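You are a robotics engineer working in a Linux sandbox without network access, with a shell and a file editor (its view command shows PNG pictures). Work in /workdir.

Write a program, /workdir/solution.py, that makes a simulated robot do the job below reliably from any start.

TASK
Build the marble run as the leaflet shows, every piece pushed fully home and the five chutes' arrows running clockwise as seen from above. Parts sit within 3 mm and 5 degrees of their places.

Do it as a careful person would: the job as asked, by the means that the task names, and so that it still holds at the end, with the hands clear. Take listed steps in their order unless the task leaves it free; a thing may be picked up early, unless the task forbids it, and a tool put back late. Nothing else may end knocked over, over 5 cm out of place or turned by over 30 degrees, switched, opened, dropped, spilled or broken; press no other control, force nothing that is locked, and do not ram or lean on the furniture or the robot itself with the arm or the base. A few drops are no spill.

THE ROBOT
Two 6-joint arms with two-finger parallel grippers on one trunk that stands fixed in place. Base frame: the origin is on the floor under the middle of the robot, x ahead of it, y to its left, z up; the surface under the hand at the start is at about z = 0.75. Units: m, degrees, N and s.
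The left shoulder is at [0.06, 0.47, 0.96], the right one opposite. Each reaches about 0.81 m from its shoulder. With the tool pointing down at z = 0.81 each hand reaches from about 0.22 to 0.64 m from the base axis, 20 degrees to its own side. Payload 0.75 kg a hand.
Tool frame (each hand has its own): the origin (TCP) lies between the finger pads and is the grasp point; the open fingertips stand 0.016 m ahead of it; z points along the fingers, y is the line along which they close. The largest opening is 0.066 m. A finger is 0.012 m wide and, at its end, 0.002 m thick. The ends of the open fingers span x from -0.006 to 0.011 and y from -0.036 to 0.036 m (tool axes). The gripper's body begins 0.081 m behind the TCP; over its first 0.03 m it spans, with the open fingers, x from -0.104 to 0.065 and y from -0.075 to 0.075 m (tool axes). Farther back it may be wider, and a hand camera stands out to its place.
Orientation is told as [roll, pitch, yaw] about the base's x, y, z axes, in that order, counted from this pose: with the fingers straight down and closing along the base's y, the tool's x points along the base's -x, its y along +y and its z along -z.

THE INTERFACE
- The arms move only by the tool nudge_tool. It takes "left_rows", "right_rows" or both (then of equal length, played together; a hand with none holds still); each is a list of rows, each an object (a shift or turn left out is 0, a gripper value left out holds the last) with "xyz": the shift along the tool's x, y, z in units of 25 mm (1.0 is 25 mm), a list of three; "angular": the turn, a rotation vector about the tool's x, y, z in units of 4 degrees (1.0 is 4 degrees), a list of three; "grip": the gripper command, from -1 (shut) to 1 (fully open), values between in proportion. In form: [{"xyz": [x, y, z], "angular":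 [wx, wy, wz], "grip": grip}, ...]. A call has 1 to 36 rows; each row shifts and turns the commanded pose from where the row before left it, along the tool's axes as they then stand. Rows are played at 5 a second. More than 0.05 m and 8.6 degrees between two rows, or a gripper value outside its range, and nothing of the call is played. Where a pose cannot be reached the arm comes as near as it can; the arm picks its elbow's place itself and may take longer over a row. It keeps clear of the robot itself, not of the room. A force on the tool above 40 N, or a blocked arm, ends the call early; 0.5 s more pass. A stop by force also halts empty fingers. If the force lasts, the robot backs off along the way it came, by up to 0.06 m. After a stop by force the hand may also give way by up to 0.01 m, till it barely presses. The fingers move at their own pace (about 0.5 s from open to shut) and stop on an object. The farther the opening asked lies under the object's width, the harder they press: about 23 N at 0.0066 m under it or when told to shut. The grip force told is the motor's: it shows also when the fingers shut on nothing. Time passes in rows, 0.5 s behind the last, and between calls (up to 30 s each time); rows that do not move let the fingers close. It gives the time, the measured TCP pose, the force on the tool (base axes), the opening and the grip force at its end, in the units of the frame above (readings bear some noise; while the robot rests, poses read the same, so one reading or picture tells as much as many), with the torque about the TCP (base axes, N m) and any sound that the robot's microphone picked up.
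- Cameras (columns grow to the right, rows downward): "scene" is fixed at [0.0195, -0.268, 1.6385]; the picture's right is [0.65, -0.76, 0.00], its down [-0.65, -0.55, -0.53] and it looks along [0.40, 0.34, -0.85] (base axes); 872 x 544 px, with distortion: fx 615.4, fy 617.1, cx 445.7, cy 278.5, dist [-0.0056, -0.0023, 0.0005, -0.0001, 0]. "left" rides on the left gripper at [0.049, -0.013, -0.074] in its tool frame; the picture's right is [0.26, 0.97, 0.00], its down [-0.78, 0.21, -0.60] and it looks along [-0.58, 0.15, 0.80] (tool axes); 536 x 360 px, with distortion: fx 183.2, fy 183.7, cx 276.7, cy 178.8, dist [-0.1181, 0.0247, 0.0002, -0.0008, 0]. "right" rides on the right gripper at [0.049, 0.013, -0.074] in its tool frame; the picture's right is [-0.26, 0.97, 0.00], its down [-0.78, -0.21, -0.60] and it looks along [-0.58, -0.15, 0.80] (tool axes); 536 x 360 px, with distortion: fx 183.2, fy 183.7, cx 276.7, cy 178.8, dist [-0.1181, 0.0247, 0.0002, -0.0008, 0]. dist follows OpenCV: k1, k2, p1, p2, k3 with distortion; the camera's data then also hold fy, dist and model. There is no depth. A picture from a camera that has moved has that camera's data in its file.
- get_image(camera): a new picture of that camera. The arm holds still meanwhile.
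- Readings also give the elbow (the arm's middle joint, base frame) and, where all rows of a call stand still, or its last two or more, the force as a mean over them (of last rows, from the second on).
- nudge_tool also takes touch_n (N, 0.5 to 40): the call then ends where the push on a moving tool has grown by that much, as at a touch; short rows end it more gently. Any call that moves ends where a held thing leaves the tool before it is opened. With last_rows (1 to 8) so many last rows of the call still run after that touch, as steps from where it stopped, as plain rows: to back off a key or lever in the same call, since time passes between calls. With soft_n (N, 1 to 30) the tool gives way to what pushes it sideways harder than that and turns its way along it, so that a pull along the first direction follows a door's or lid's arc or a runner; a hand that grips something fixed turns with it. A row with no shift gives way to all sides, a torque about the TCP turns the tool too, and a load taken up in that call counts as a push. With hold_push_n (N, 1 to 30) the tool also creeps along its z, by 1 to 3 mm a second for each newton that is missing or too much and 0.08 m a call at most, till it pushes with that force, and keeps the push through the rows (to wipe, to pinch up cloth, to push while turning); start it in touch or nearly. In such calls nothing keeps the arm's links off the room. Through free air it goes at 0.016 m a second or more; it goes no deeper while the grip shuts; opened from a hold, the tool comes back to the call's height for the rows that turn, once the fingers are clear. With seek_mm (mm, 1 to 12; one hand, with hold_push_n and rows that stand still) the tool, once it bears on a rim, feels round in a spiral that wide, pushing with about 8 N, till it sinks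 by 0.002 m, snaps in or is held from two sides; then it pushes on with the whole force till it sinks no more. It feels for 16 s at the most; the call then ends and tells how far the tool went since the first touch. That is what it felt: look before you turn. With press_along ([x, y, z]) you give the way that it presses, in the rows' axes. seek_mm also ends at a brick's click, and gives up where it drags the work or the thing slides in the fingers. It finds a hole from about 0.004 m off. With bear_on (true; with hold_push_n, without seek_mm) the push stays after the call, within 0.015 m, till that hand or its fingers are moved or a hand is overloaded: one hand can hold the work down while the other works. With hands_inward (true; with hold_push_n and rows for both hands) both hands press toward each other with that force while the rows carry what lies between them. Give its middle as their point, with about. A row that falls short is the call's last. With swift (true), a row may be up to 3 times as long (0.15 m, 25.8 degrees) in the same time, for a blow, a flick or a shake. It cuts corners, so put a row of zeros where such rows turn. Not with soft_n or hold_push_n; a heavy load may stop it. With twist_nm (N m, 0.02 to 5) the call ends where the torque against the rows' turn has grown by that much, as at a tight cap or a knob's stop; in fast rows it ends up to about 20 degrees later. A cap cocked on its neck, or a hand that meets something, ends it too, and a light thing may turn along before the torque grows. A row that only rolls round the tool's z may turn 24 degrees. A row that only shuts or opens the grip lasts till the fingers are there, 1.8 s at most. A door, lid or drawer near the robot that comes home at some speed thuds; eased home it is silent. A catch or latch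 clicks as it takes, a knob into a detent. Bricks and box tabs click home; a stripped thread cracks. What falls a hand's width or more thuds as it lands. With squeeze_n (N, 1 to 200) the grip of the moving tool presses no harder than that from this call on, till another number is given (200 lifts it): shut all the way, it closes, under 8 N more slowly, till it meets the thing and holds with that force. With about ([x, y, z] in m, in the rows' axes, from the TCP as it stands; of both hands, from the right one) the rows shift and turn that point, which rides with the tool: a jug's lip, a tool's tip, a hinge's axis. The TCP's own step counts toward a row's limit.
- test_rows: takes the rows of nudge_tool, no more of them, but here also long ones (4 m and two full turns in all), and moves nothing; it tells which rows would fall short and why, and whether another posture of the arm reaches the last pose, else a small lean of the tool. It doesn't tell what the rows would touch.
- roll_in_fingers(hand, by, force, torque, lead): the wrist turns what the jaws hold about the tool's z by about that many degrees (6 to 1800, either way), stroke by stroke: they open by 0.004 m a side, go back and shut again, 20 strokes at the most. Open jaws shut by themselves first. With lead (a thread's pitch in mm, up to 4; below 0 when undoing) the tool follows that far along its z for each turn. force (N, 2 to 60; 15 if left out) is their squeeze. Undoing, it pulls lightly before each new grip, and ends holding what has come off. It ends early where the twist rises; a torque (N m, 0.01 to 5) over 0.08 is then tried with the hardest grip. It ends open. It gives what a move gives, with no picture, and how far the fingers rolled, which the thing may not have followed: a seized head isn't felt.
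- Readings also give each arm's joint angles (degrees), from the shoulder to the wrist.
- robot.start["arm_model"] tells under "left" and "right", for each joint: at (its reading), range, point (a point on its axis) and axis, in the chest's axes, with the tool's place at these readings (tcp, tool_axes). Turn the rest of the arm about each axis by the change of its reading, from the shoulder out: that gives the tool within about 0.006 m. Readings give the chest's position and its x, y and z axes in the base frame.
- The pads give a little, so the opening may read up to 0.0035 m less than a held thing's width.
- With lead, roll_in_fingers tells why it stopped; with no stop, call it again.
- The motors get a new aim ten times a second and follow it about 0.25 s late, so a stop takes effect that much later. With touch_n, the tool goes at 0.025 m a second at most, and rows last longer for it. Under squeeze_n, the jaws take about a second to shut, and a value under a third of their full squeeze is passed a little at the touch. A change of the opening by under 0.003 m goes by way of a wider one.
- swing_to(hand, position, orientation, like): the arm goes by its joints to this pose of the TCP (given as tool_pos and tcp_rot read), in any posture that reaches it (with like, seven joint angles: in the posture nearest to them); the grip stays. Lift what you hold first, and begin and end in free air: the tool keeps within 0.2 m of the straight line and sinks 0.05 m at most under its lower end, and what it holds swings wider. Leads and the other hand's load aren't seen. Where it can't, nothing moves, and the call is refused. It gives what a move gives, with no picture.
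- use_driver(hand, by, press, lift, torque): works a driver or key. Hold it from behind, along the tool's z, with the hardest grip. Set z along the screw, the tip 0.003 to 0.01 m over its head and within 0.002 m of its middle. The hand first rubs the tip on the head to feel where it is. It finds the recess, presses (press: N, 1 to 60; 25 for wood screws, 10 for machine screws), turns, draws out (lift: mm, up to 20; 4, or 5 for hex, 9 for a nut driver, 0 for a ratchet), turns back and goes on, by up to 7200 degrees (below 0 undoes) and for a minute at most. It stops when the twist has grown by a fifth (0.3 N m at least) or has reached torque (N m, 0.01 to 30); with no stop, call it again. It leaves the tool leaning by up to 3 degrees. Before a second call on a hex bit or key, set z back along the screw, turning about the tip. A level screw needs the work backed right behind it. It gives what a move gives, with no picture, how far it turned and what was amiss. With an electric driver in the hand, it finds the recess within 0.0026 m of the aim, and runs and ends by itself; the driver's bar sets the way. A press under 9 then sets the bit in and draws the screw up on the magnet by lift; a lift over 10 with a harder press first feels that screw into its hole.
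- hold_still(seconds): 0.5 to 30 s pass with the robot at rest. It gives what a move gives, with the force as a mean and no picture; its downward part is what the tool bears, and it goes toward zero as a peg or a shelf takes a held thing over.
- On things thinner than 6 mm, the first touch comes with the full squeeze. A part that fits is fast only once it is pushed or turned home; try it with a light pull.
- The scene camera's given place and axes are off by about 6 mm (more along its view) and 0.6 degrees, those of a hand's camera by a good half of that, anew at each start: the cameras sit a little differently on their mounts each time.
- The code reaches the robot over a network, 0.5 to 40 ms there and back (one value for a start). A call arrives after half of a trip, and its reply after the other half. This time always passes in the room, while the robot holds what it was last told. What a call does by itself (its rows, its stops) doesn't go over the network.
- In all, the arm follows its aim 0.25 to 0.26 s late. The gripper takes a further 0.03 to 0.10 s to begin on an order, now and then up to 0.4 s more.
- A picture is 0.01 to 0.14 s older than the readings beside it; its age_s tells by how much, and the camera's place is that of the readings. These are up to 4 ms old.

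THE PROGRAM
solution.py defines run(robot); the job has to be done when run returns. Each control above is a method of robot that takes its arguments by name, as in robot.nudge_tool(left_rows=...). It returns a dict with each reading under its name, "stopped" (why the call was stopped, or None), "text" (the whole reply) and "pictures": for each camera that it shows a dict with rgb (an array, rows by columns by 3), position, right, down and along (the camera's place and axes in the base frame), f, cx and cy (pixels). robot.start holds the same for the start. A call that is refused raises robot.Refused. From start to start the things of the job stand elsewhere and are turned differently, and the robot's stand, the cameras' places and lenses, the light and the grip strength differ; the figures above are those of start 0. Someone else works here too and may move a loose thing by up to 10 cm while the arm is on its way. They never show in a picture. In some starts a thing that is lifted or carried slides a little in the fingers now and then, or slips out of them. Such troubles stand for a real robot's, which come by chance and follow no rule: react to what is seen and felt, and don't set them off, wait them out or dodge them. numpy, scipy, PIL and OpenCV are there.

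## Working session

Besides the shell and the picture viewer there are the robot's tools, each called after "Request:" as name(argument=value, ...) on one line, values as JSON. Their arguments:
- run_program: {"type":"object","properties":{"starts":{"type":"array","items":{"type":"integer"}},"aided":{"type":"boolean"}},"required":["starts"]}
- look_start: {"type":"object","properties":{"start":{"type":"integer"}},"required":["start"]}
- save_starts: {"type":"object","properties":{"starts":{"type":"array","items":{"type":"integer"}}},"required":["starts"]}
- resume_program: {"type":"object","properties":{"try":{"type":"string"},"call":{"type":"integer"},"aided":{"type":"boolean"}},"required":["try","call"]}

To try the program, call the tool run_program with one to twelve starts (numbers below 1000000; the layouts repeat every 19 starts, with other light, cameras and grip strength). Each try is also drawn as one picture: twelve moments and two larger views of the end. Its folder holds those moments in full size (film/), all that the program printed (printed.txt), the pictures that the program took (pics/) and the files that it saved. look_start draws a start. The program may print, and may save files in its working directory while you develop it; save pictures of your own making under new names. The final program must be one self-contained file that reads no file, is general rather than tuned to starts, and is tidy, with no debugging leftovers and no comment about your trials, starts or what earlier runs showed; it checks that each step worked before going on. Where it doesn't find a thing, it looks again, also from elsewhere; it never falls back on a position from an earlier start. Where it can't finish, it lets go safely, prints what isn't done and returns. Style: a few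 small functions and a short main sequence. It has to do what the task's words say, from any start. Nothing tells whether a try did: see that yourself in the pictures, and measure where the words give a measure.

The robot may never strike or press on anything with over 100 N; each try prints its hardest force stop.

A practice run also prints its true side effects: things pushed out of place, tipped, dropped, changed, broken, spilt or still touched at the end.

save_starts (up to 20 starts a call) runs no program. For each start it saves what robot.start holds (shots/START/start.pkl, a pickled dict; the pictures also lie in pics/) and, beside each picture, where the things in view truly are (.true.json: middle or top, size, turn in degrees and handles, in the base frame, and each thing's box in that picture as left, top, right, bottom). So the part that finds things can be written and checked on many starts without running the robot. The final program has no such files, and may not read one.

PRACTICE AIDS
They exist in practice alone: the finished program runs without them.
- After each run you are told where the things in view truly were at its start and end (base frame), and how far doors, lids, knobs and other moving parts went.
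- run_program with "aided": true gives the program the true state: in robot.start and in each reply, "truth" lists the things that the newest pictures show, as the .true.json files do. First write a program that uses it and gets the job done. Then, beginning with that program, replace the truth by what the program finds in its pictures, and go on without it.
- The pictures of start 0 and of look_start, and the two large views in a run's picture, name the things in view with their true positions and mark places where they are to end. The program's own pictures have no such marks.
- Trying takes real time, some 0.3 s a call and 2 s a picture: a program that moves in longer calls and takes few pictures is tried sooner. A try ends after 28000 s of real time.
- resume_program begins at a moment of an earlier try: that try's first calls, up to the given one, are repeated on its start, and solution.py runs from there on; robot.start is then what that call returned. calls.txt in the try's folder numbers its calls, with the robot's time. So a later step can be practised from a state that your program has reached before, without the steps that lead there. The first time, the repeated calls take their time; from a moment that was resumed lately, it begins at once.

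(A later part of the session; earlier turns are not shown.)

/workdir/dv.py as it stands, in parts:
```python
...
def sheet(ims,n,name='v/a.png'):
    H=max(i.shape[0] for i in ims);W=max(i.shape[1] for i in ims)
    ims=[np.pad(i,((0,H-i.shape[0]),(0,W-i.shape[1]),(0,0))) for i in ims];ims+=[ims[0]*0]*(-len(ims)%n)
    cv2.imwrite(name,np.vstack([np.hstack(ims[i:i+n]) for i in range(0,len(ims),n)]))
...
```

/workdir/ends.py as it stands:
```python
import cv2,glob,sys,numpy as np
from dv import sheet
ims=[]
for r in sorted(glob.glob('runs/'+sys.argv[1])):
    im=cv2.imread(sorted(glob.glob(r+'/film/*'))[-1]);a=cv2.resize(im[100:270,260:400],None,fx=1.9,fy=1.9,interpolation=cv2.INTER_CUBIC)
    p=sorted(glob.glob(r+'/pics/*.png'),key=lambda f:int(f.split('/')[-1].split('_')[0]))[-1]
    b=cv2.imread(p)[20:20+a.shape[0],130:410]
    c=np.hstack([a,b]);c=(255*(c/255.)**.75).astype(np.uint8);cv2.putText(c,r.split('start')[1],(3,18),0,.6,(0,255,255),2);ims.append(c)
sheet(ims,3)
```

View /workdir/v/a.png

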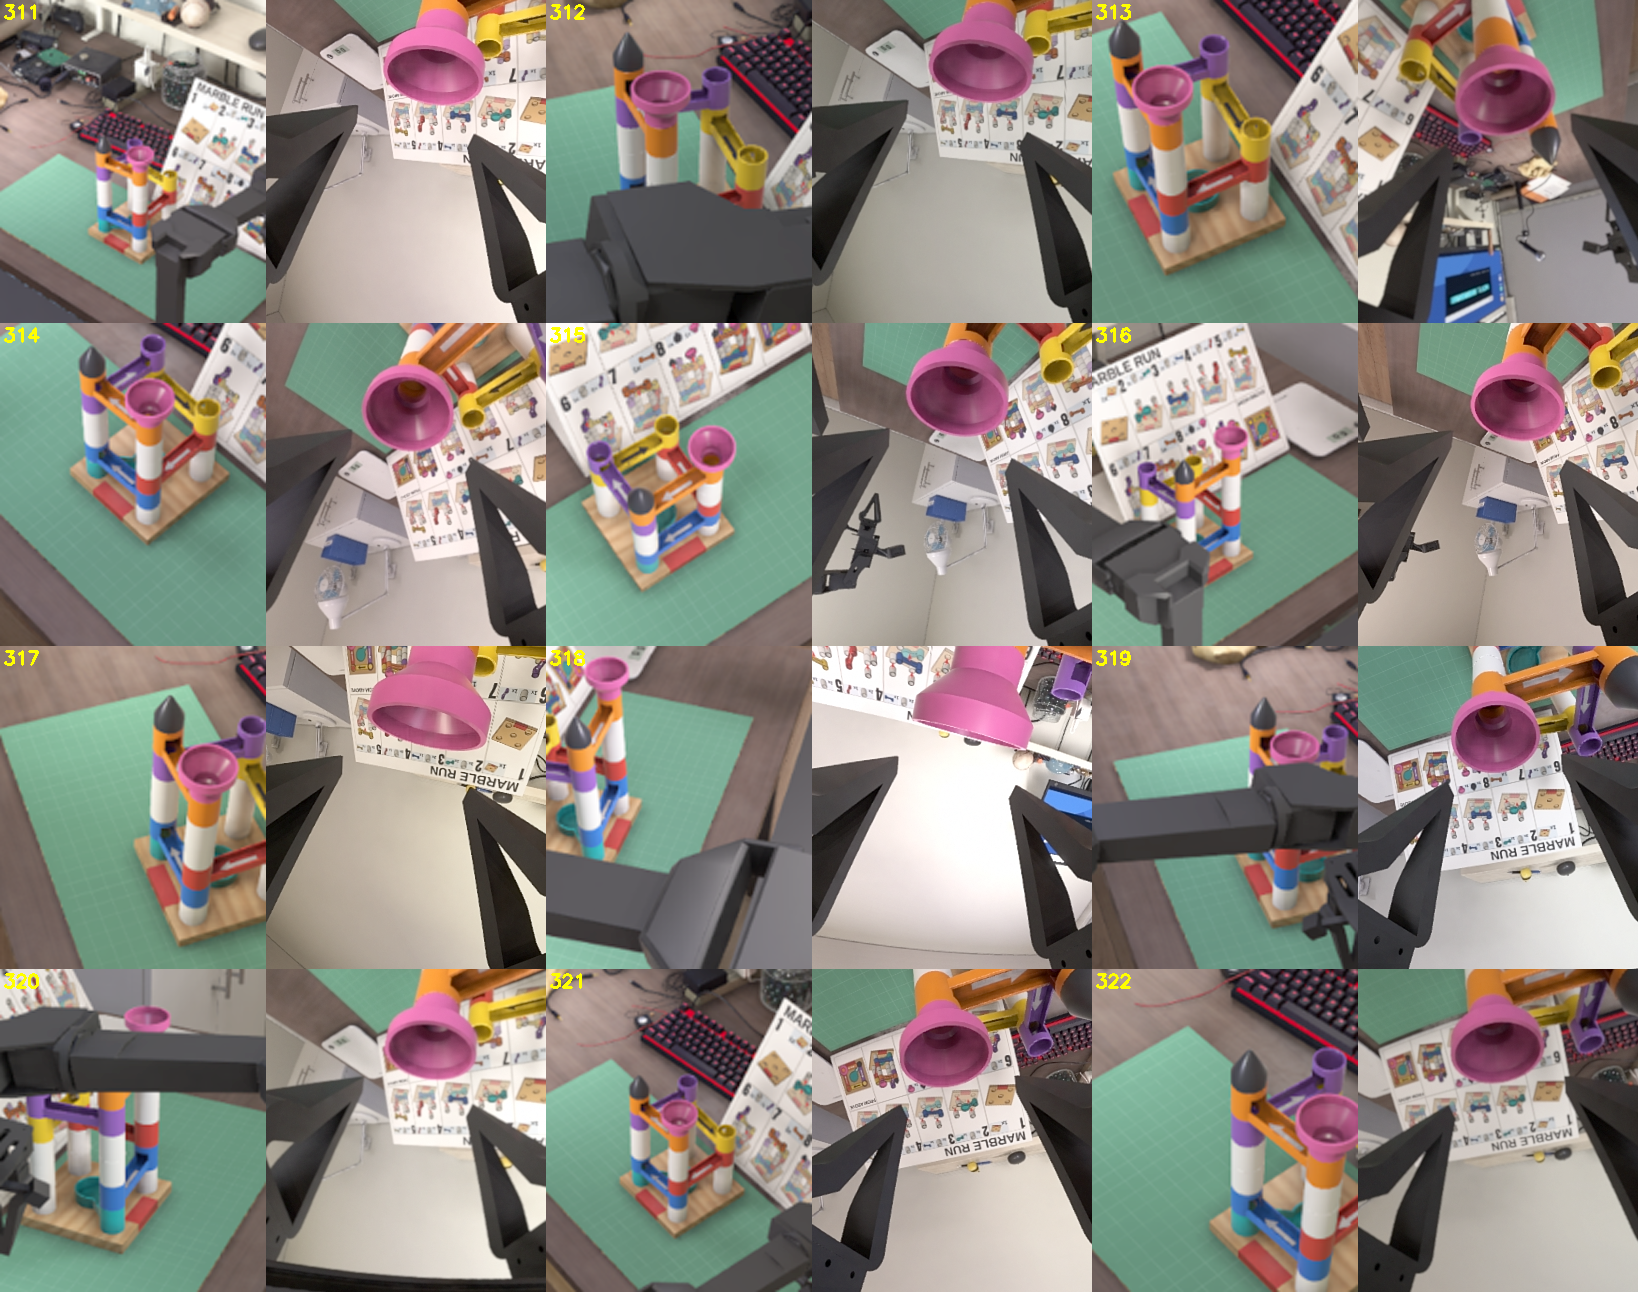

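Request:
run_program(starts=[323,324,325,326,327,328,329,330,331,332,333,334])

```text
start 323: the program ran to its end; ended at 863 s after 480 calls; force stops 0; side effects: none; picture: runs/025_start323/film.png
truly, at the start (base frame, m): finish dish middle [0.387, 0.129, 0.778], turned -87.0 degrees; blue chute middle [0.522, 0.275, 0.778], turned -175.0 degrees; red chute middle [0.375, -0.055, 0.778], turned 93.0 degrees; yellow chute middle [0.45, 0.385, 0.778], turned 88.0 degrees; purple chute middle [0.515, 0.39, 0.778], turned -92.0 degrees; orange chute middle [0.347, 0.281, 0.778], turned 85.0 degrees; column tube middle [0.585, -0.114, 0.778], turned -174.0 degrees; column tube middle [0.58, -0.063, 0.778], turned -90.0 degrees; column tube middle [0.576, -0.164, 0.778], turned 97.0 degrees; column tube middle [0.479, -0.152, 0.778], turned 91.0 degrees; column tube middle [0.336, -0.16, 0.778], turned -40.0 degrees; column tube middle [0.287, 0.061, 0.765], turned -95.0 degrees; column tube middle [0.302, -0.092, 0.772], turned 35.0 degrees; column tube middle [0.529, -0.073, 0.778], turned 1.0 degrees; column tube middle [0.642, 0.305, 0.772], turned -71.0 degrees; column tube middle [0.375, 0.434, 0.778], turned -73.0 degrees
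truly, at the end (base frame, m): finish dish middle [0.497, 0.152, 0.786], turned -45.0 degrees; blue chute middle [0.468, 0.131, 0.822], turned 90.0 degrees; red chute middle [0.517, 0.081, 0.857], turned 180.0 degrees; yellow chute middle [0.567, 0.131, 0.893], turned -90.0 degrees; purple chute middle [0.517, 0.181, 0.929], turned 0.0 degrees; orange chute middle [0.466, 0.132, 0.965], turned 90.0 degrees; column tube middle [0.467, 0.181, 0.893], turned -117.0 degrees; column tube middle [0.467, 0.081, 0.893], turned -70.0 degrees; column tube middle [0.467, 0.181, 0.857], turned 75.0 degrees; column tube middle [0.567, 0.181, 0.857], turned -167.0 degrees; column tube middle [0.568, 0.181, 0.822], turned -78.0 degrees; column tube middle [0.467, 0.082, 0.929], turned 75.0 degrees; column tube middle [0.468, 0.081, 0.786], turned 87.0 degrees; column tube middle [0.567, 0.08, 0.822], turned 46.0 degrees; column tube middle [0.568, 0.08, 0.786], turned -77.0 degrees; column tube middle [0.568, 0.181, 0.786], turned -137.0 degrees
Trying again: the spire piece isn't where it was.
The marble run is built.

start 324: the program ran to its end; ended at 949 s after 531 calls; force stops 0; side effects: none; picture: runs/025_start324/film.png
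truly, at the start (base frame, m): finish dish middle [0.412, -0.071, 0.778], turned 4.0 degrees; blue chute middle [0.63, 0.235, 0.778], turned -88.0 degrees; red chute middle [0.425, -0.205, 0.778], turned 93.0 degrees; yellow chute middle [0.425, 0.189, 0.778], turned -175.0 degrees; purple chute middle [0.532, 0.327, 0.775], turned -140.0 degrees; orange chute middle [0.415, 0.321, 0.775], turned 108.0 degrees; column tube middle [0.63, -0.15, 0.778], turned -90.0 degrees; column tube middle [0.63, -0.213, 0.778], turned -90.0 degrees; column tube middle [0.587, -0.298, 0.778], turned -62.0 degrees; column tube middle [0.56, -0.162, 0.778], turned 23.0 degrees; column tube middle [0.397, 0.02, 0.778], turned 72.0 degrees; column tube middle [0.516, -0.215, 0.778], turned 2.0 degrees; column tube middle [0.457, 0.018, 0.778], turned 94.0 degrees; column tube middle [0.328, -0.175, 0.765], turned -102.0 degrees; column tube middle [0.59, 0.091, 0.778], turned -114.0 degrees; column tube middle [0.323, 0.067, 0.765], turned 101.0 degrees
truly, at the end (base frame, m): finish dish middle [0.545, 0.002, 0.786], turned -45.0 degrees; blue chute middle [0.516, -0.019, 0.822], turned 91.0 degrees; red chute middle [0.566, -0.069, 0.857], turned -180.0 degrees; yellow chute middle [0.616, -0.019, 0.893], turned -90.0 degrees; purple chute middle [0.566, 0.031, 0.929], turned 0.0 degrees; orange chute middle [0.516, -0.019, 0.965], turned 90.0 degrees; column tube middle [0.616, -0.069, 0.822], turned -50.0 degrees; column tube middle [0.616, -0.069, 0.786], turned -91.0 degrees; column tube middle [0.515, 0.031, 0.857], turned -36.0 degrees; column tube middle [0.616, 0.032, 0.786], turned 53.0 degrees; column tube middle [0.517, -0.069, 0.786], turned -70.0 degrees; column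 tube middle [0.615, 0.032, 0.822], turned 54.0 degrees; column tube middle [0.515, -0.069, 0.893], turned 102.0 degrees; marble funnel middle [0.515, -0.068, 1.001], turned -29.0 degrees; spire middle [0.516, 0.031, 1.001], turned -19.0 degrees; kitchen scale tare button middle [0.634, -0.525, 0.769], slid to -0.0 (shut 0.0, open 0.002)
truly, parts that move: kitchen scale tare button slides from 0 (shut) to 2 (open) mm: -0 at the start, -0 to -0 on the way, -0 at the end
Trying again: the tube piece isn't where it was.
Trying again: the arm fell short.
Trying again: the purple piece isn't where it was.
The marble run is built.

start 325: the program ran to its end; ended at 760 s after 451 calls; force stops 0; side effects: none; picture: runs/025_start325/film.png
truly, at the start (base frame, m): finish dish middle [0.316, -0.013, 0.774], turned 89.0 degrees; blue chute middle [0.58, 0.235, 0.778], turned -88.0 degrees; red chute middle [0.355, -0.291, 0.778], turned 96.0 degrees; yellow chute middle [0.463, 0.294, 0.775], turned -97.0 degrees; purple chute middle [0.52, 0.151, 0.778], turned 90.0 degrees; orange chute middle [0.354, 0.263, 0.778], turned -110.0 degrees; column tube middle [0.58, -0.15, 0.778], turned -90.0 degrees; column tube middle [0.58, -0.213, 0.778], turned -90.0 degrees; column tube middle [0.559, -0.273, 0.778], turned 3.0 degrees; column tube middle [0.448, -0.297, 0.778], turned 177.0 degrees; column tube middle [0.461, -0.223, 0.778], turned -42.0 degrees; column tube middle [0.317, -0.109, 0.772], turned 130.0 degrees; column tube middle [0.311, -0.181, 0.772], turned 155.0 degrees; column tube middle [0.396, -0.045, 0.778], turned -47.0 degrees; column tube middle [0.663, 0.09, 0.765], turned -79.0 degrees; column tube middle [0.445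, 0.125, 0.778], turned -126.0 degrees
truly, at the end (base frame, m): finish dish middle [0.498, -0.001, 0.786], turned -45.0 degrees; blue chute middle [0.468, -0.022, 0.822], turned 90.0 degrees; red chute middle [0.518, -0.072, 0.857], turned -180.0 degrees; yellow chute middle [0.568, -0.022, 0.893], turned -90.0 degrees; purple chute middle [0.518, 0.028, 0.929], turned 0.0 degrees; orange chute middle [0.468, -0.021, 0.965], turned 90.0 degrees; column tube middle [0.468, -0.072, 0.893], turned -178.0 degrees; column tube middle [0.568, -0.071, 0.786], turned -101.0 degrees; column tube middle [0.468, -0.072, 0.786], turned -16.0 degrees; column tube middle [0.468, 0.028, 0.893], turned 51.0 degrees; column tube middle [0.568, -0.071, 0.822], turned -110.0 degrees; column tube middle [0.568, 0.028, 0.822], turned 171.0 degrees; column tube middle [0.568, 0.028, 0.857], turned -168.0 degrees; column tube middle [0.568, 0.028, 0.786], turned -16.0 degrees; column tube middle [0.468, -0.071, 0.929], turned -130.0 degrees; column tube middle [0.468, 0.028, 0.857], turned -76.0 degrees
The marble run is built.

start 326: the program ran to its end; ended at 660 s after 408 calls; force stops 0; side effects: none; picture: runs/025_start326/film.png
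truly, at the start (base frame, m): finish dish middle [0.359, -0.054, 0.778], turned -47.0 degrees; blue chute middle [0.607, 0.233, 0.775], turned -171.0 degrees; red chute middle [0.321, -0.274, 0.775], turned 110.0 degrees; yellow chute middle [0.433, 0.248, 0.778], turned -94.0 degrees; purple chute middle [0.502, 0.23, 0.778], turned 83.0 degrees; orange chute middle [0.38, 0.235, 0.778], turned -87.0 degrees; column tube middle [0.58, -0.15, 0.778], turned -90.0 degrees; column tube middle [0.58, -0.213, 0.778], turned -90.0 degrees; column tube middle [0.573, -0.317, 0.778], turned -139.0 degrees; column tube middle [0.395, -0.233, 0.778], turned 43.0 degrees; column tube middle [0.529, -0.222, 0.778], turned -67.0 degrees; column tube middle [0.514, -0.276, 0.778], turned -90.0 degrees; column tube middle [0.53, -0.166, 0.778], turned -168.0 degrees; column tube middle [0.396, -0.175, 0.778], turned -161.0 degrees; column tube middle [0.66, 0.17, 0.772], turned 94.0 degrees; column tube middle [0.472, 0.1, 0.778], turned 115.0 degrees
truly, at the end (base frame, m): finish dish middle [0.497, 0.001, 0.786], turned -45.0 degrees; blue chute middle [0.468, -0.02, 0.822], turned 91.0 degrees; red chute middle [0.518, -0.069, 0.857], turned -180.0 degrees; yellow chute middle [0.568, -0.019, 0.893], turned -89.0 degrees; purple chute middle [0.517, 0.031, 0.929], turned 1.0 degrees; orange chute middle [0.467, -0.02, 0.965], turned 91.0 degrees; column tube middle [0.468, -0.07, 0.929], turned -126.0 degrees; column tube middle [0.467, 0.03, 0.893], turned -112.0 degrees; column tube middle [0.468, -0.07, 0.786], turned -132.0 degrees; column tube middle [0.568, -0.069, 0.822], turned -23.0 degrees; column tube middle [0.568, -0.07, 0.786], turned -88.0 degrees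; column tube middle [0.567, 0.031, 0.822], turned -109.0 degrees; column tube middle [0.468, -0.07, 0.893], turned 117.0 degrees; column tube middle [0.467, 0.03, 0.857], turned 126.0 degrees; column tube middle [0.567, 0.031, 0.857], turned 75.0 degrees; column tube middle [0.568, 0.031, 0.786], turned 179.0 degrees
The marble run is built.

start 327: the program ran to its end; ended at 794 s after 437 calls; force stops 0; side effects: none; picture: runs/025_start327/film.png
truly, at the start (base frame, m): finish dish middle [0.3, -0.047, 0.776], turned 20.0 degrees; blue chute middle [0.53, 0.185, 0.778], turned -88.0 degrees; red chute middle [0.318, -0.359, 0.777], turned 178.0 degrees; yellow chute middle [0.4, 0.185, 0.778], turned 88.0 degrees; purple chute middle [0.465, 0.19, 0.778], turned -92.0 degrees; orange chute middle [0.33, 0.185, 0.778], turned -87.0 degrees; column tube middle [0.53, -0.2, 0.778], turned -90.0 degrees; column tube middle [0.53, -0.263, 0.778], turned -90.0 degrees; column tube middle [0.496, -0.369, 0.778], turned 43.0 degrees; column tube middle [0.369, -0.205, 0.778], turned -96.0 degrees; column tube middle [0.464, -0.263, 0.778], turned -90.0 degrees; column tube middle [0.255, -0.249, 0.772], turned 177.0 degrees; column tube middle [0.421, -0.317, 0.778], turned 119.0 degrees; column tube middle [0.398, -0.263, 0.778], turned -90.0 degrees; column tube middle [0.618, 0.054, 0.766], turned -94.0 degrees; column tube middle [0.331, -0.131, 0.778], turned -62.0 degrees
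truly, at the end (base frame, m): finish dish middle [0.448, -0.049, 0.786], turned -46.0 degrees; blue chute middle [0.419, -0.069, 0.822], turned 90.0 degrees; red chute middle [0.469, -0.12, 0.857], turned 179.0 degrees; yellow chute middle [0.518, -0.071, 0.893], turned -90.0 degrees; purple chute middle [0.468, -0.019, 0.929], turned -2.0 degrees; orange chute middle [0.418, -0.068, 0.965], turned 90.0 degrees; column tube middle [0.419, -0.119, 0.893], turned 179.0 degrees; column tube middle [0.519, -0.121, 0.822], turned 166.0 degrees; column tube middle [0.519, -0.021, 0.786], turned -13.0 degrees; column tube middle [0.519, -0.12, 0.786], turned 121.0 degrees; column tube middle [0.519, -0.021, 0.822], turned 85.0 degrees; column tube middle [0.419, -0.119, 0.786], turned 46.0 degrees; marble funnel middle [0.418, -0.117, 1.001], turned -5.0 degrees; spire middle [0.418, -0.017, 1.001], turned 83.0 degrees; kitchen scale tare button middle [0.534, -0.575, 0.769], slid to -0.0 (shut 0.0, open 0.002); jack plug middle [0.56, 0.442, 0.755], turned -91.0 degrees
truly, parts that move: kitchen scale tare button slides from 0 (shut) to 2 (open) mm: -0 at the start, -0 to -0 on the way, -0 at the end
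The marble run is built.

start 328: the program ran to its end; ended at 745 s after 421 calls; force stops 0; side effects: none; picture: runs/025_start328/film.png
truly, at the start (base frame, m): finish dish middle [0.387, 0.029, 0.778], turned -87.0 degrees; blue chute middle [0.662, 0.184, 0.772], turned 91.0 degrees; red chute middle [0.349, -0.096, 0.775], turned -34.0 degrees; yellow chute middle [0.45, 0.285, 0.778], turned 88.0 degrees; purple chute middle [0.515, 0.29, 0.778], turned -92.0 degrees; orange chute middle [0.381, 0.362, 0.775], turned -88.0 degrees; column tube middle [0.58, -0.1, 0.778], turned -90.0 degrees; column tube middle [0.58, -0.163, 0.778], turned -90.0 degrees; column tube middle [0.53, -0.203, 0.778], turned 19.0 degrees; column tube middle [0.271, -0.177, 0.765], turned 89.0 degrees; column tube middle [0.52, -0.121, 0.778], turned -151.0 degrees; column tube middle [0.502, -0.252, 0.778], turned 93.0 degrees; column tube middle [0.464, -0.109, 0.778], turned 100.0 degrees; column tube middle [0.416, -0.191, 0.778], turned -60.0 degrees; column tube middle [0.537, 0.149, 0.778], turned 98.0 degrees; column tube middle [0.31, 0.076, 0.772], turned 154.0 degrees
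truly, at the end (base frame, m): finish dish middle [0.497, 0.051, 0.786], turned -45.0 degrees; blue chute middle [0.468, 0.03, 0.822], turned 89.0 degrees; red chute middle [0.517, -0.02, 0.857], turned 180.0 degrees; yellow chute middle [0.568, 0.029, 0.893], turned -90.0 degrees; purple chute middle [0.519, 0.08, 0.929], turned -1.0 degrees; orange chute middle [0.467, 0.031, 0.965], turned 89.0 degrees; column tube middle [0.467, -0.019, 0.893], turned -129.0 degrees; column tube middle [0.468, 0.08, 0.893], turned -53.0 degrees; column tube middle [0.568, -0.02, 0.786], turned -12.0 degrees; column tube middle [0.467, -0.019, 0.929], turned -76.0 degrees; column tube middle [0.568, 0.08, 0.857], turned 169.0 degrees; column tube middle [0.567, -0.02, 0.822], turned 31.0 degrees; column tube middle [0.468, -0.02, 0.786], turned 56.0 degrees; column tube middle [0.468, 0.08, 0.857], turned 55.0 degrees; column tube middle [0.568, 0.08, 0.822], turned 52.0 degrees; column tube middle [0.568, 0.08, 0.786], turned 45.0 degrees
The marble run is built.

start 329: the program ran to its end; ended at 771 s after 432 calls; force stops 0; side effects: none; picture: runs/025_start329/film.png
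truly, at the start (base frame, m): finish dish middle [0.391, 0.012, 0.776], turned 6.0 degrees; blue chute middle [0.63, 0.285, 0.778], turned -88.0 degrees; red chute middle [0.398, -0.062, 0.775], turned 175.0 degrees; yellow chute middle [0.43, 0.275, 0.778], turned 177.0 degrees; purple chute middle [0.565, 0.29, 0.778], turned -92.0 degrees; orange chute middle [0.429, 0.379, 0.775], turned 104.0 degrees; column tube middle [0.63, -0.1, 0.778], turned -90.0 degrees; column tube middle [0.63, -0.163, 0.778], turned -90.0 degrees; column tube middle [0.61, -0.258, 0.778], turned 21.0 degrees; column tube middle [0.564, -0.1, 0.778], turned -90.0 degrees; column tube middle [0.478, -0.237, 0.778], turned -74.0 degrees; column tube middle [0.509, -0.121, 0.778], turned 106.0 degrees; column tube middle [0.348, -0.205, 0.772], turned 179.0 degrees; column tube middle [0.403, -0.253, 0.778], turned 1.0 degrees; column tube middle [0.71, 0.251, 0.772], turned 91.0 degrees; column tube middle [0.496, 0.366, 0.777], turned 70.0 degrees
truly, at the end (base frame, m): finish dish middle [0.547, 0.054, 0.786], turned -45.0 degrees; blue chute middle [0.518, 0.032, 0.822], turned 90.0 degrees; red chute middle [0.568, -0.018, 0.857], turned -179.0 degrees; yellow chute middle [0.618, 0.033, 0.893], turned -90.0 degrees; purple chute middle [0.568, 0.082, 0.929], turned 1.0 degrees; orange chute middle [0.518, 0.032, 0.965], turned 90.0 degrees; column tube middle [0.519, -0.018, 0.929], turned -98.0 degrees; column tube middle [0.519, -0.018, 0.893], turned -89.0 degrees; column tube middle [0.519, -0.018, 0.786], turned 17.0 degrees; column tube middle [0.518, 0.081, 0.893], turned -117.0 degrees; column tube middle [0.618, -0.017, 0.822], turned -97.0 degrees; column tube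 middle [0.518, 0.082, 0.857], turned 153.0 degrees; column tube middle [0.618, 0.083, 0.857], turned 100.0 degrees; column tube middle [0.618, -0.017, 0.786], turned -31.0 degrees; column tube middle [0.618, 0.083, 0.822], turned 88.0 degrees; column tube middle [0.618, 0.082, 0.786], turned 135.0 degrees
The marble run is built.

start 330: the program ran to its end; ended at 851 s after 465 calls; force stops 0; side effects: none; picture: runs/025_start330/film.png
truly, at the start (base frame, m): finish dish middle [0.387, -0.021, 0.778], turned -87.0 degrees; blue chute middle [0.58, 0.235, 0.778], turned -88.0 degrees; red chute middle [0.432, -0.201, 0.778], turned 4.0 degrees; yellow chute middle [0.45, 0.235, 0.778], turned 88.0 degrees; purple chute middle [0.515, 0.24, 0.778], turned -92.0 degrees; orange chute middle [0.351, 0.128, 0.778], turned -91.0 degrees; column tube middle [0.575, -0.163, 0.778], turned -96.0 degrees; column tube middle [0.56, -0.226, 0.778], turned -40.0 degrees; column tube middle [0.557, -0.303, 0.778], turned 95.0 degrees; column tube middle [0.498, 0.105, 0.778], turned 179.0 degrees; column tube middle [0.31, -0.261, 0.772], turned 28.0 degrees; column tube middle [0.503, -0.278, 0.778], turned -116.0 degrees; column tube middle [0.391, -0.15, 0.778], turned -179.0 degrees; column tube middle [0.301, -0.192, 0.772], turned 71.0 degrees; column tube middle [0.575, 0.115, 0.778], turned -90.0 degrees; column tube middle [0.276, -0.01, 0.765], turned -85.0 degrees
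truly, at the end (base frame, m): finish dish middle [0.497, 0.001, 0.786], turned -45.0 degrees; blue chute middle [0.468, -0.02, 0.822], turned 90.0 degrees; red chute middle [0.518, -0.07, 0.857], turned -180.0 degrees; yellow chute middle [0.568, -0.02, 0.893], turned -89.0 degrees; purple chute middle [0.518, 0.03, 0.929], turned 0.0 degrees; orange chute middle [0.468, -0.02, 0.965], turned 90.0 degrees; column tube middle [0.568, -0.07, 0.822], turned -88.0 degrees; column tube middle [0.469, -0.07, 0.786], turned 117.0 degrees; column tube middle [0.568, 0.03, 0.786], turned -150.0 degrees; column tube middle [0.468, 0.029, 0.857], turned 132.0 degrees; column tube middle [0.568, -0.07, 0.786], turned -148.0 degrees; column tube middle [0.568, 0.03, 0.857], turned -74.0 degrees; column tube middle [0.467, 0.029, 0.893], turned 31.0 degrees; column tube middle [0.568, 0.03, 0.822], turned -127.0 degrees; column tube middle [0.468, -0.07, 0.929], turned 122.0 degrees; marble funnel middle [0.467, -0.07, 1.001], turned -118.0 degrees
Trying again: the tube piece isn't where it was.
The marble run is built.

start 331: the program ran to its end; ended at 786 s after 450 calls; force stops 0; side effects: none; picture: runs/025_start331/film.png
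truly, at the start (base frame, m): finish dish middle [0.387, -0.021, 0.778], turned -87.0 degrees; blue chute middle [0.58, 0.235, 0.778], turned -88.0 degrees; red chute middle [0.375, -0.205, 0.778], turned 93.0 degrees; yellow chute middle [0.45, 0.235, 0.778], turned 88.0 degrees; purple chute middle [0.515, 0.24, 0.778], turned -92.0 degrees; orange chute middle [0.34, 0.274, 0.775], turned 27.0 degrees; column tube middle [0.58, -0.15, 0.778], turned -90.0 degrees; column tube middle [0.539, -0.208, 0.778], turned -23.0 degrees; column tube middle [0.566, -0.319, 0.778], turned 41.0 degrees; column tube middle [0.301, -0.157, 0.772], turned 82.0 degrees; column tube middle [0.458, -0.135, 0.778], turned -1.0 degrees; column tube middle [0.503, -0.265, 0.778], turned -72.0 degrees; column tube middle [0.3, -0.305, 0.772], turned -46.0 degrees; column tube middle [0.448, -0.213, 0.778], turned -90.0 degrees; column tube middle [0.66, 0.098, 0.765], turned -93.0 degrees; column tube middle [0.305, -0.098, 0.772], turned 1.0 degrees
truly, at the end (base frame, m): finish dish middle [0.496, 0.002, 0.786], turned -45.0 degrees; blue chute middle [0.467, -0.019, 0.822], turned 90.0 degrees; red chute middle [0.517, -0.069, 0.857], turned 180.0 degrees; yellow chute middle [0.567, -0.019, 0.893], turned -89.0 degrees; purple chute middle [0.516, 0.031, 0.929], turned 1.0 degrees; orange chute middle [0.467, -0.019, 0.965], turned 90.0 degrees; column tube middle [0.466, 0.031, 0.893], turned -87.0 degrees; column tube middle [0.567, 0.031, 0.857], turned -49.0 degrees; column tube middle [0.568, -0.069, 0.786], turned 117.0 degrees; column tube middle [0.467, -0.069, 0.786], turned -71.0 degrees; column tube middle [0.567, -0.069, 0.822], turned -31.0 degrees; column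 tube middle [0.467, -0.069, 0.929], turned -113.0 degrees; marble funnel middle [0.467, -0.068, 1.001], turned 48.0 degrees; spire middle [0.467, 0.031, 1.001], turned -143.0 degrees; kitchen scale tare button middle [0.584, -0.525, 0.769], slid to -0.0 (shut 0.0, open 0.002); jack plug middle [0.611, 0.492, 0.755], turned -91.0 degrees
truly, parts that move: kitchen scale tare button slides from 0 (shut) to 2 (open) mm: -0 at the start, -0 to -0 on the way, -0 at the end
The marble run is built.

start 332: the program ran to its end; ended at 749 s after 445 calls; force stops 0; side effects: none; picture: runs/025_start332/film.png
truly, at the start (base frame, m): finish dish middle [0.361, 0.081, 0.778], turned -71.0 degrees; blue chute middle [0.654, 0.254, 0.772], turned 95.0 degrees; red chute middle [0.38, -0.309, 0.778], turned -89.0 degrees; yellow chute middle [0.413, 0.321, 0.775], turned 111.0 degrees; purple chute middle [0.506, 0.162, 0.778], turned -49.0 degrees; orange chute middle [0.321, 0.32, 0.772], turned -101.0 degrees; column tube middle [0.566, -0.162, 0.778], turned 59.0 degrees; column tube middle [0.58, -0.213, 0.778], turned -90.0 degrees; column tube middle [0.526, -0.313, 0.778], turned 51.0 degrees; column tube middle [0.411, -0.112, 0.778], turned 168.0 degrees; column tube middle [0.448, -0.166, 0.778], turned -179.0 degrees; column tube middle [0.271, -0.233, 0.766], turned -86.0 degrees; column tube middle [0.309, -0.132, 0.772], turned -2.0 degrees; column tube middle [0.506, -0.208, 0.778], turned -104.0 degrees; column tube middle [0.665, 0.09, 0.772], turned -172.0 degrees; column tube middle [0.39, -0.031, 0.778], turned -166.0 degrees
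truly, at the end (base frame, m): finish dish middle [0.497, 0.001, 0.786], turned -45.0 degrees; blue chute middle [0.468, -0.02, 0.822], turned 90.0 degrees; red chute middle [0.517, -0.069, 0.857], turned -180.0 degrees; yellow chute middle [0.567, -0.02, 0.893], turned -90.0 degrees; purple chute middle [0.517, 0.03, 0.929], turned 0.0 degrees; orange chute middle [0.467, -0.019, 0.965], turned 90.0 degrees; column tube middle [0.467, 0.03, 0.857], turned 44.0 degrees; column tube middle [0.567, 0.03, 0.857], turned -110.0 degrees; column tube middle [0.568, -0.07, 0.786], turned 139.0 degrees; column tube middle [0.467, 0.03, 0.893], turned -155.0 degrees; column tube middle [0.568, -0.069, 0.822], turned 114.0 degrees; column tube middle [0.467, -0.069, 0.929], turned 91.0 degrees; column tube middle [0.567, 0.03, 0.822], turned 33.0 degrees; column tube middle [0.468, -0.07, 0.786], turned 131.0 degrees; column tube middle [0.468, -0.069, 0.893], turned -163.0 degrees; column tube middle [0.568, 0.03, 0.786], turned -120.0 degrees
Trying again: the tube piece isn't where it was.
The marble run is built.

start 333: the program ran to its end; ended at 752 s after 435 calls; force stops 0; side effects: none; picture: runs/025_start333/film.png
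truly, at the start (base frame, m): finish dish middle [0.349, 0.091, 0.778], turned 162.0 degrees; blue chute middle [0.58, 0.385, 0.778], turned -88.0 degrees; red chute middle [0.375, -0.055, 0.778], turned 93.0 degrees; yellow chute middle [0.45, 0.385, 0.778], turned 88.0 degrees; purple chute middle [0.5, 0.393, 0.778], turned -90.0 degrees; orange chute middle [0.342, 0.351, 0.775], turned -27.0 degrees; column tube middle [0.58, 0.0, 0.778], turned -90.0 degrees; column tube middle [0.547, -0.049, 0.778], turned -93.0 degrees; column tube middle [0.58, -0.126, 0.778], turned -90.0 degrees; column tube middle [0.388, 0.168, 0.778], turned -24.0 degrees; column tube middle [0.458, -0.141, 0.778], turned -141.0 degrees; column tube middle [0.523, 0.013, 0.778], turned 168.0 degrees; column tube middle [0.315, -0.075, 0.772], turned -33.0 degrees; column tube middle [0.427, -0.081, 0.778], turned 99.0 degrees; column tube middle [0.663, 0.373, 0.772], turned 166.0 degrees; column tube middle [0.34, 0.251, 0.778], turned -171.0 degrees
truly, at the end (base frame, m): finish dish middle [0.497, 0.152, 0.786], turned -45.0 degrees; blue chute middle [0.467, 0.131, 0.822], turned 90.0 degrees; red chute middle [0.517, 0.081, 0.857], turned 180.0 degrees; yellow chute middle [0.567, 0.131, 0.893], turned -90.0 degrees; purple chute middle [0.517, 0.18, 0.929], turned 0.0 degrees; orange chute middle [0.467, 0.13, 0.965], turned 90.0 degrees; column tube middle [0.467, 0.08, 0.929], turned -84.0 degrees; column tube middle [0.467, 0.081, 0.893], turned -115.0 degrees; column tube middle [0.467, 0.18, 0.893], turned -24.0 degrees; column tube middle [0.568, 0.181, 0.786], turned 149.0 degrees; column tube middle [0.467, 0.18, 0.857], turned -83.0 degrees; column tube middle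 [0.567, 0.181, 0.857], turned -177.0 degrees; column tube middle [0.568, 0.081, 0.786], turned -15.0 degrees; column tube middle [0.567, 0.081, 0.822], turned 115.0 degrees; column tube middle [0.567, 0.181, 0.822], turned 179.0 degrees; column tube middle [0.467, 0.081, 0.786], turned 159.0 degrees
Trying again: the tube piece isn't where it was.
The marble run is built.

start 334: the program ran to its end; ended at 830 s after 457 calls; force stops 0; side effects: none; picture: runs/025_start334/film.png
truly, at the start (base frame, m): finish dish middle [0.284, 0.011, 0.776], turned 65.0 degrees; blue chute middle [0.53, 0.285, 0.778], turned -88.0 degrees; red chute middle [0.325, -0.155, 0.778], turned 93.0 degrees; yellow chute middle [0.4, 0.285, 0.778], turned 88.0 degrees; purple chute middle [0.471, 0.241, 0.778], turned 92.0 degrees; orange chute middle [0.256, 0.251, 0.772], turned -95.0 degrees; column tube middle [0.53, -0.1, 0.778], turned -90.0 degrees; column tube middle [0.522, -0.176, 0.778], turned -121.0 degrees; column tube middle [0.53, -0.226, 0.778], turned -90.0 degrees; column tube middle [0.464, -0.1, 0.778], turned -90.0 degrees; column tube middle [0.264, -0.228, 0.774], turned 177.0 degrees; column tube middle [0.475, -0.253, 0.778], turned -7.0 degrees; column tube middle [0.398, -0.1, 0.778], turned -90.0 degrees; column tube middle [0.398, -0.163, 0.778], turned -90.0 degrees; column tube middle [0.559, 0.151, 0.778], turned 56.0 degrees; column tube middle [0.342, 0.366, 0.777], turned 67.0 degrees
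truly, at the end (base frame, m): finish dish middle [0.449, 0.052, 0.786], turned -45.0 degrees; blue chute middle [0.42, 0.031, 0.822], turned 90.0 degrees; red chute middle [0.47, -0.019, 0.857], turned 180.0 degrees; yellow chute middle [0.52, 0.031, 0.893], turned -90.0 degrees; purple chute middle [0.469, 0.081, 0.929], turned 0.0 degrees; orange chute middle [0.42, 0.03, 0.965], turned 90.0 degrees; column tube middle [0.42, -0.019, 0.929], turned -37.0 degrees; column tube middle [0.42, 0.081, 0.857], turned -173.0 degrees; column tube middle [0.42, -0.02, 0.786], turned -144.0 degrees; column tube middle [0.42, -0.019, 0.893], turned -100.0 degrees; column tube middle [0.52, -0.02, 0.786], turned 50.0 degrees; column tube middle [0.52, -0.019, 0.822], turned -98.0 degrees; column tube middle [0.52, 0.081, 0.857], turned -46.0 degrees; column tube middle [0.42, 0.08, 0.893], turned -1.0 degrees; column tube middle [0.52, 0.08, 0.822], turned 50.0 degrees; column tube middle [0.52, 0.081, 0.786], turned -73.0 degrees
Trying again: the blue piece has shifted in the fingers.
The marble run is built.
```

```bash
cd /workdir && ls runs/024_start320/pics/*.png | tail -9 | xargs -n1 basename | tr '\n' ' '; echo; ls runs/024_start321/pics/*.png | xargs -n1 basename | tr '\n' ' '
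```

```text
410_left.png 413_right.png 420_right.png 422_right.png 432_right.png 435_left.png 441_left.png 443_left.png 452_left.png 
000_left.png 000_right.png 000_scene.png 005_left.png 009_left.png 011_left.png 014_left.png 016_left.png 018_left.png 021_left.png 023_left.png 025_left.png 028_left.png 030_left.png 034_right.png 036_right.png 039_right.png 041_right.png 043_right.png 046_right.png 048_right.png 050_right.png 053_right.png 055_right.png 060_left.png 066_left.png 068_left.png 077_left.png 091_left.png 095_right.png 101_right.png 104_right.png 114_right.png 117_right.png 124_right.png 126_right.png 136_right.png 138_right.png 144_right.png 146_right.png 159_right.png 163_right.png 168_right.png 171_right.png 182_right.png 185_right.png 190_right.png 192_right.png 202_right.png 206_left.png 213_left.png 222_right.png 228_right.png 231_right.png 239_right.png 247_right.png 251_right.png 259_right.png 261_right.png 263_right.png 265_right.png 267_right.png 269_right.png 271_right.png 274_right.png 276_right.png 278_right.png 281_left.png 287_left.png 295_right.png 301_right.png 303_right.png 315_right.png 320_left.png 327_left.png 334_left.png 341_left.png 343_left.png 355_left.png 357_left.png 362_left.png 365_left.png 374_left.png 377_right.png 383_right.png 385_right.png 397_right.png 399_right.png 406_right.png 408_right.png 417_right.png 420_left.png 427_left.png 436_right.png 442_right.png 444_right.png 456_right.png 458_right.png 463_right.png 465_right.png 478_right.png 480_right.png 486_right.png 488_right.png 497_right.png 501_left.png 507_left.png 509_left.png 519_left.png 523_right.png 528_right.png 530_right.png 540_right.png 543_left.png 550_left.png 552_left.png 561_left.png 564_right.png 570_right.png 572_right.png 585_right.png 587_right.png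 592_right.png 594_right.png 603_right.png 
```

```bash
cd /workdir && python ends.py '025*' && cp v/a.png v/e25.png; head -c 600 runs/025_start324/calls.txt; echo; ls runs/025_start324/pics/*.png | xargs -n1 basename | sed 's/.png//;s/_left/L/;s/_right/R/' | tr '\n' ' '; echo; echo; ls runs/025_start334/pics/*.png | xargs -n1 basename | sed 's/.png//;s/_left/L/;s/_right/R/'| tr '\n' ' '
cat > pp.py <<'EOF'
import cv2,glob,sys,numpy as np
from dv import sheet
ims=[]
for a in sys.argv[1:]:
    if '_' in a: r=a;continue
    c=cv2.imread(glob.glob(f'runs/{r}/pics/{int(a):03d}_*.png')[0]);c=(255*(c/255.)**.75).astype(np.uint8);cv2.putText(c,r[-3:]+' '+a,(3,18),0,.6,(0,255,255),2);ims.append(c)
sheet(ims,3)
EOF
python pp.py 024_start320 432 024_start321 206 213 222 228 231 239 247 251
```

```text
1 1.8 s swing_to
2 3.5 s swing_to
3 7.2 s nudge_tool
4 7.2 s get_image
5 11.1 s nudge_tool
6 16.2 s nudge_tool
7 16.2 s get_image
8 19.3 s nudge_tool
9 19.3 s get_image
10 22.1 s nudge_tool
11 22.1 s get_image
12 24.8 s nudge_tool
13 24.9 s get_image
14 26.9 s nudge_tool
15 26.9 s get_image
16 32.7 s nudge_tool
17 32.7 s get_image
18 34.6 s nudge_tool
19 34.6 s get_image
20 37.0 s nudge_tool
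21 37.0 s get_image
22 38.7 s nudge_tool
23 38.7 s get_image
24 41.3 s nudge_tool
25 41.3 s get_image
26 44.1 s nudge_tool
27 50.4 s nudge_tool
28 50.4 s get_image
29 53.6 s nudge_tool
30 53.6 s get_image

000L 000R 000_scene 005L 009L 011L 014L 016L 018L 021L 023L 025L 028L 030L 035R 037R 040R 042R 044R 047R 049R 051R 054R 056R 060L 066L 068L 082L 086R 092R 095R 105R 109L 115L 118L 131L 135R 141R 143R 152R 156L 162L 164L 173L 177R 179R 181R 184R 186R 188R 190R 192R 195R 197R 199R 202R 208R 210R 219R 223L 228L 236L 243L 245L 255L 257L 263L 265L 274L 278R 283R 285R 298R 300R 305R 308R 319R 324L 329L 331L 341L 345R 350R 352R 361R 364R 370R 377R 383R 385R 394R 398L 404L 414L 416L 419L 421L 423L 425L 427L 429L 431L 433L 436L 438L 441L 443L 445L 447L 449L 451L 453L 455L 457L 460L 466L 468L 480L 483L 490L 500R 505R 508R 517R 520L 525L 527L 539L 542R 547R 549R 558R 562L 568L 570L 579L 

000L 000R 000_scene 005L 009L 011L 014L 016L 019L 022L 024L 026L 029L 031L 036R 038R 041R 043R 045R 048R 050R 052R 055R 057R 062L 069L 071L 083L 088R 095R 097R 107R 111L 117L 120L 129L 133R 139R 141R 151R 155L 160L 163L 173L 178R 184R 186R 195R 199L 206L 210L 217L 219L 222L 224L 226L 228L 230L 232L 234L 236L 240L 247L 249L 258L 260L 266L 268L 277L 280R 286R 288R 297R 300R 305R 307R 316R 320L 326L 328L 339L 342R 347R 349R 362R 364R 369R 371R 381R 384L 389L 391L 401L 404R 409R 411R 422R 425L 431L 433L 446L 449R 454R 463R 469R 471R 481R 485L 491L 493L 502L 
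```

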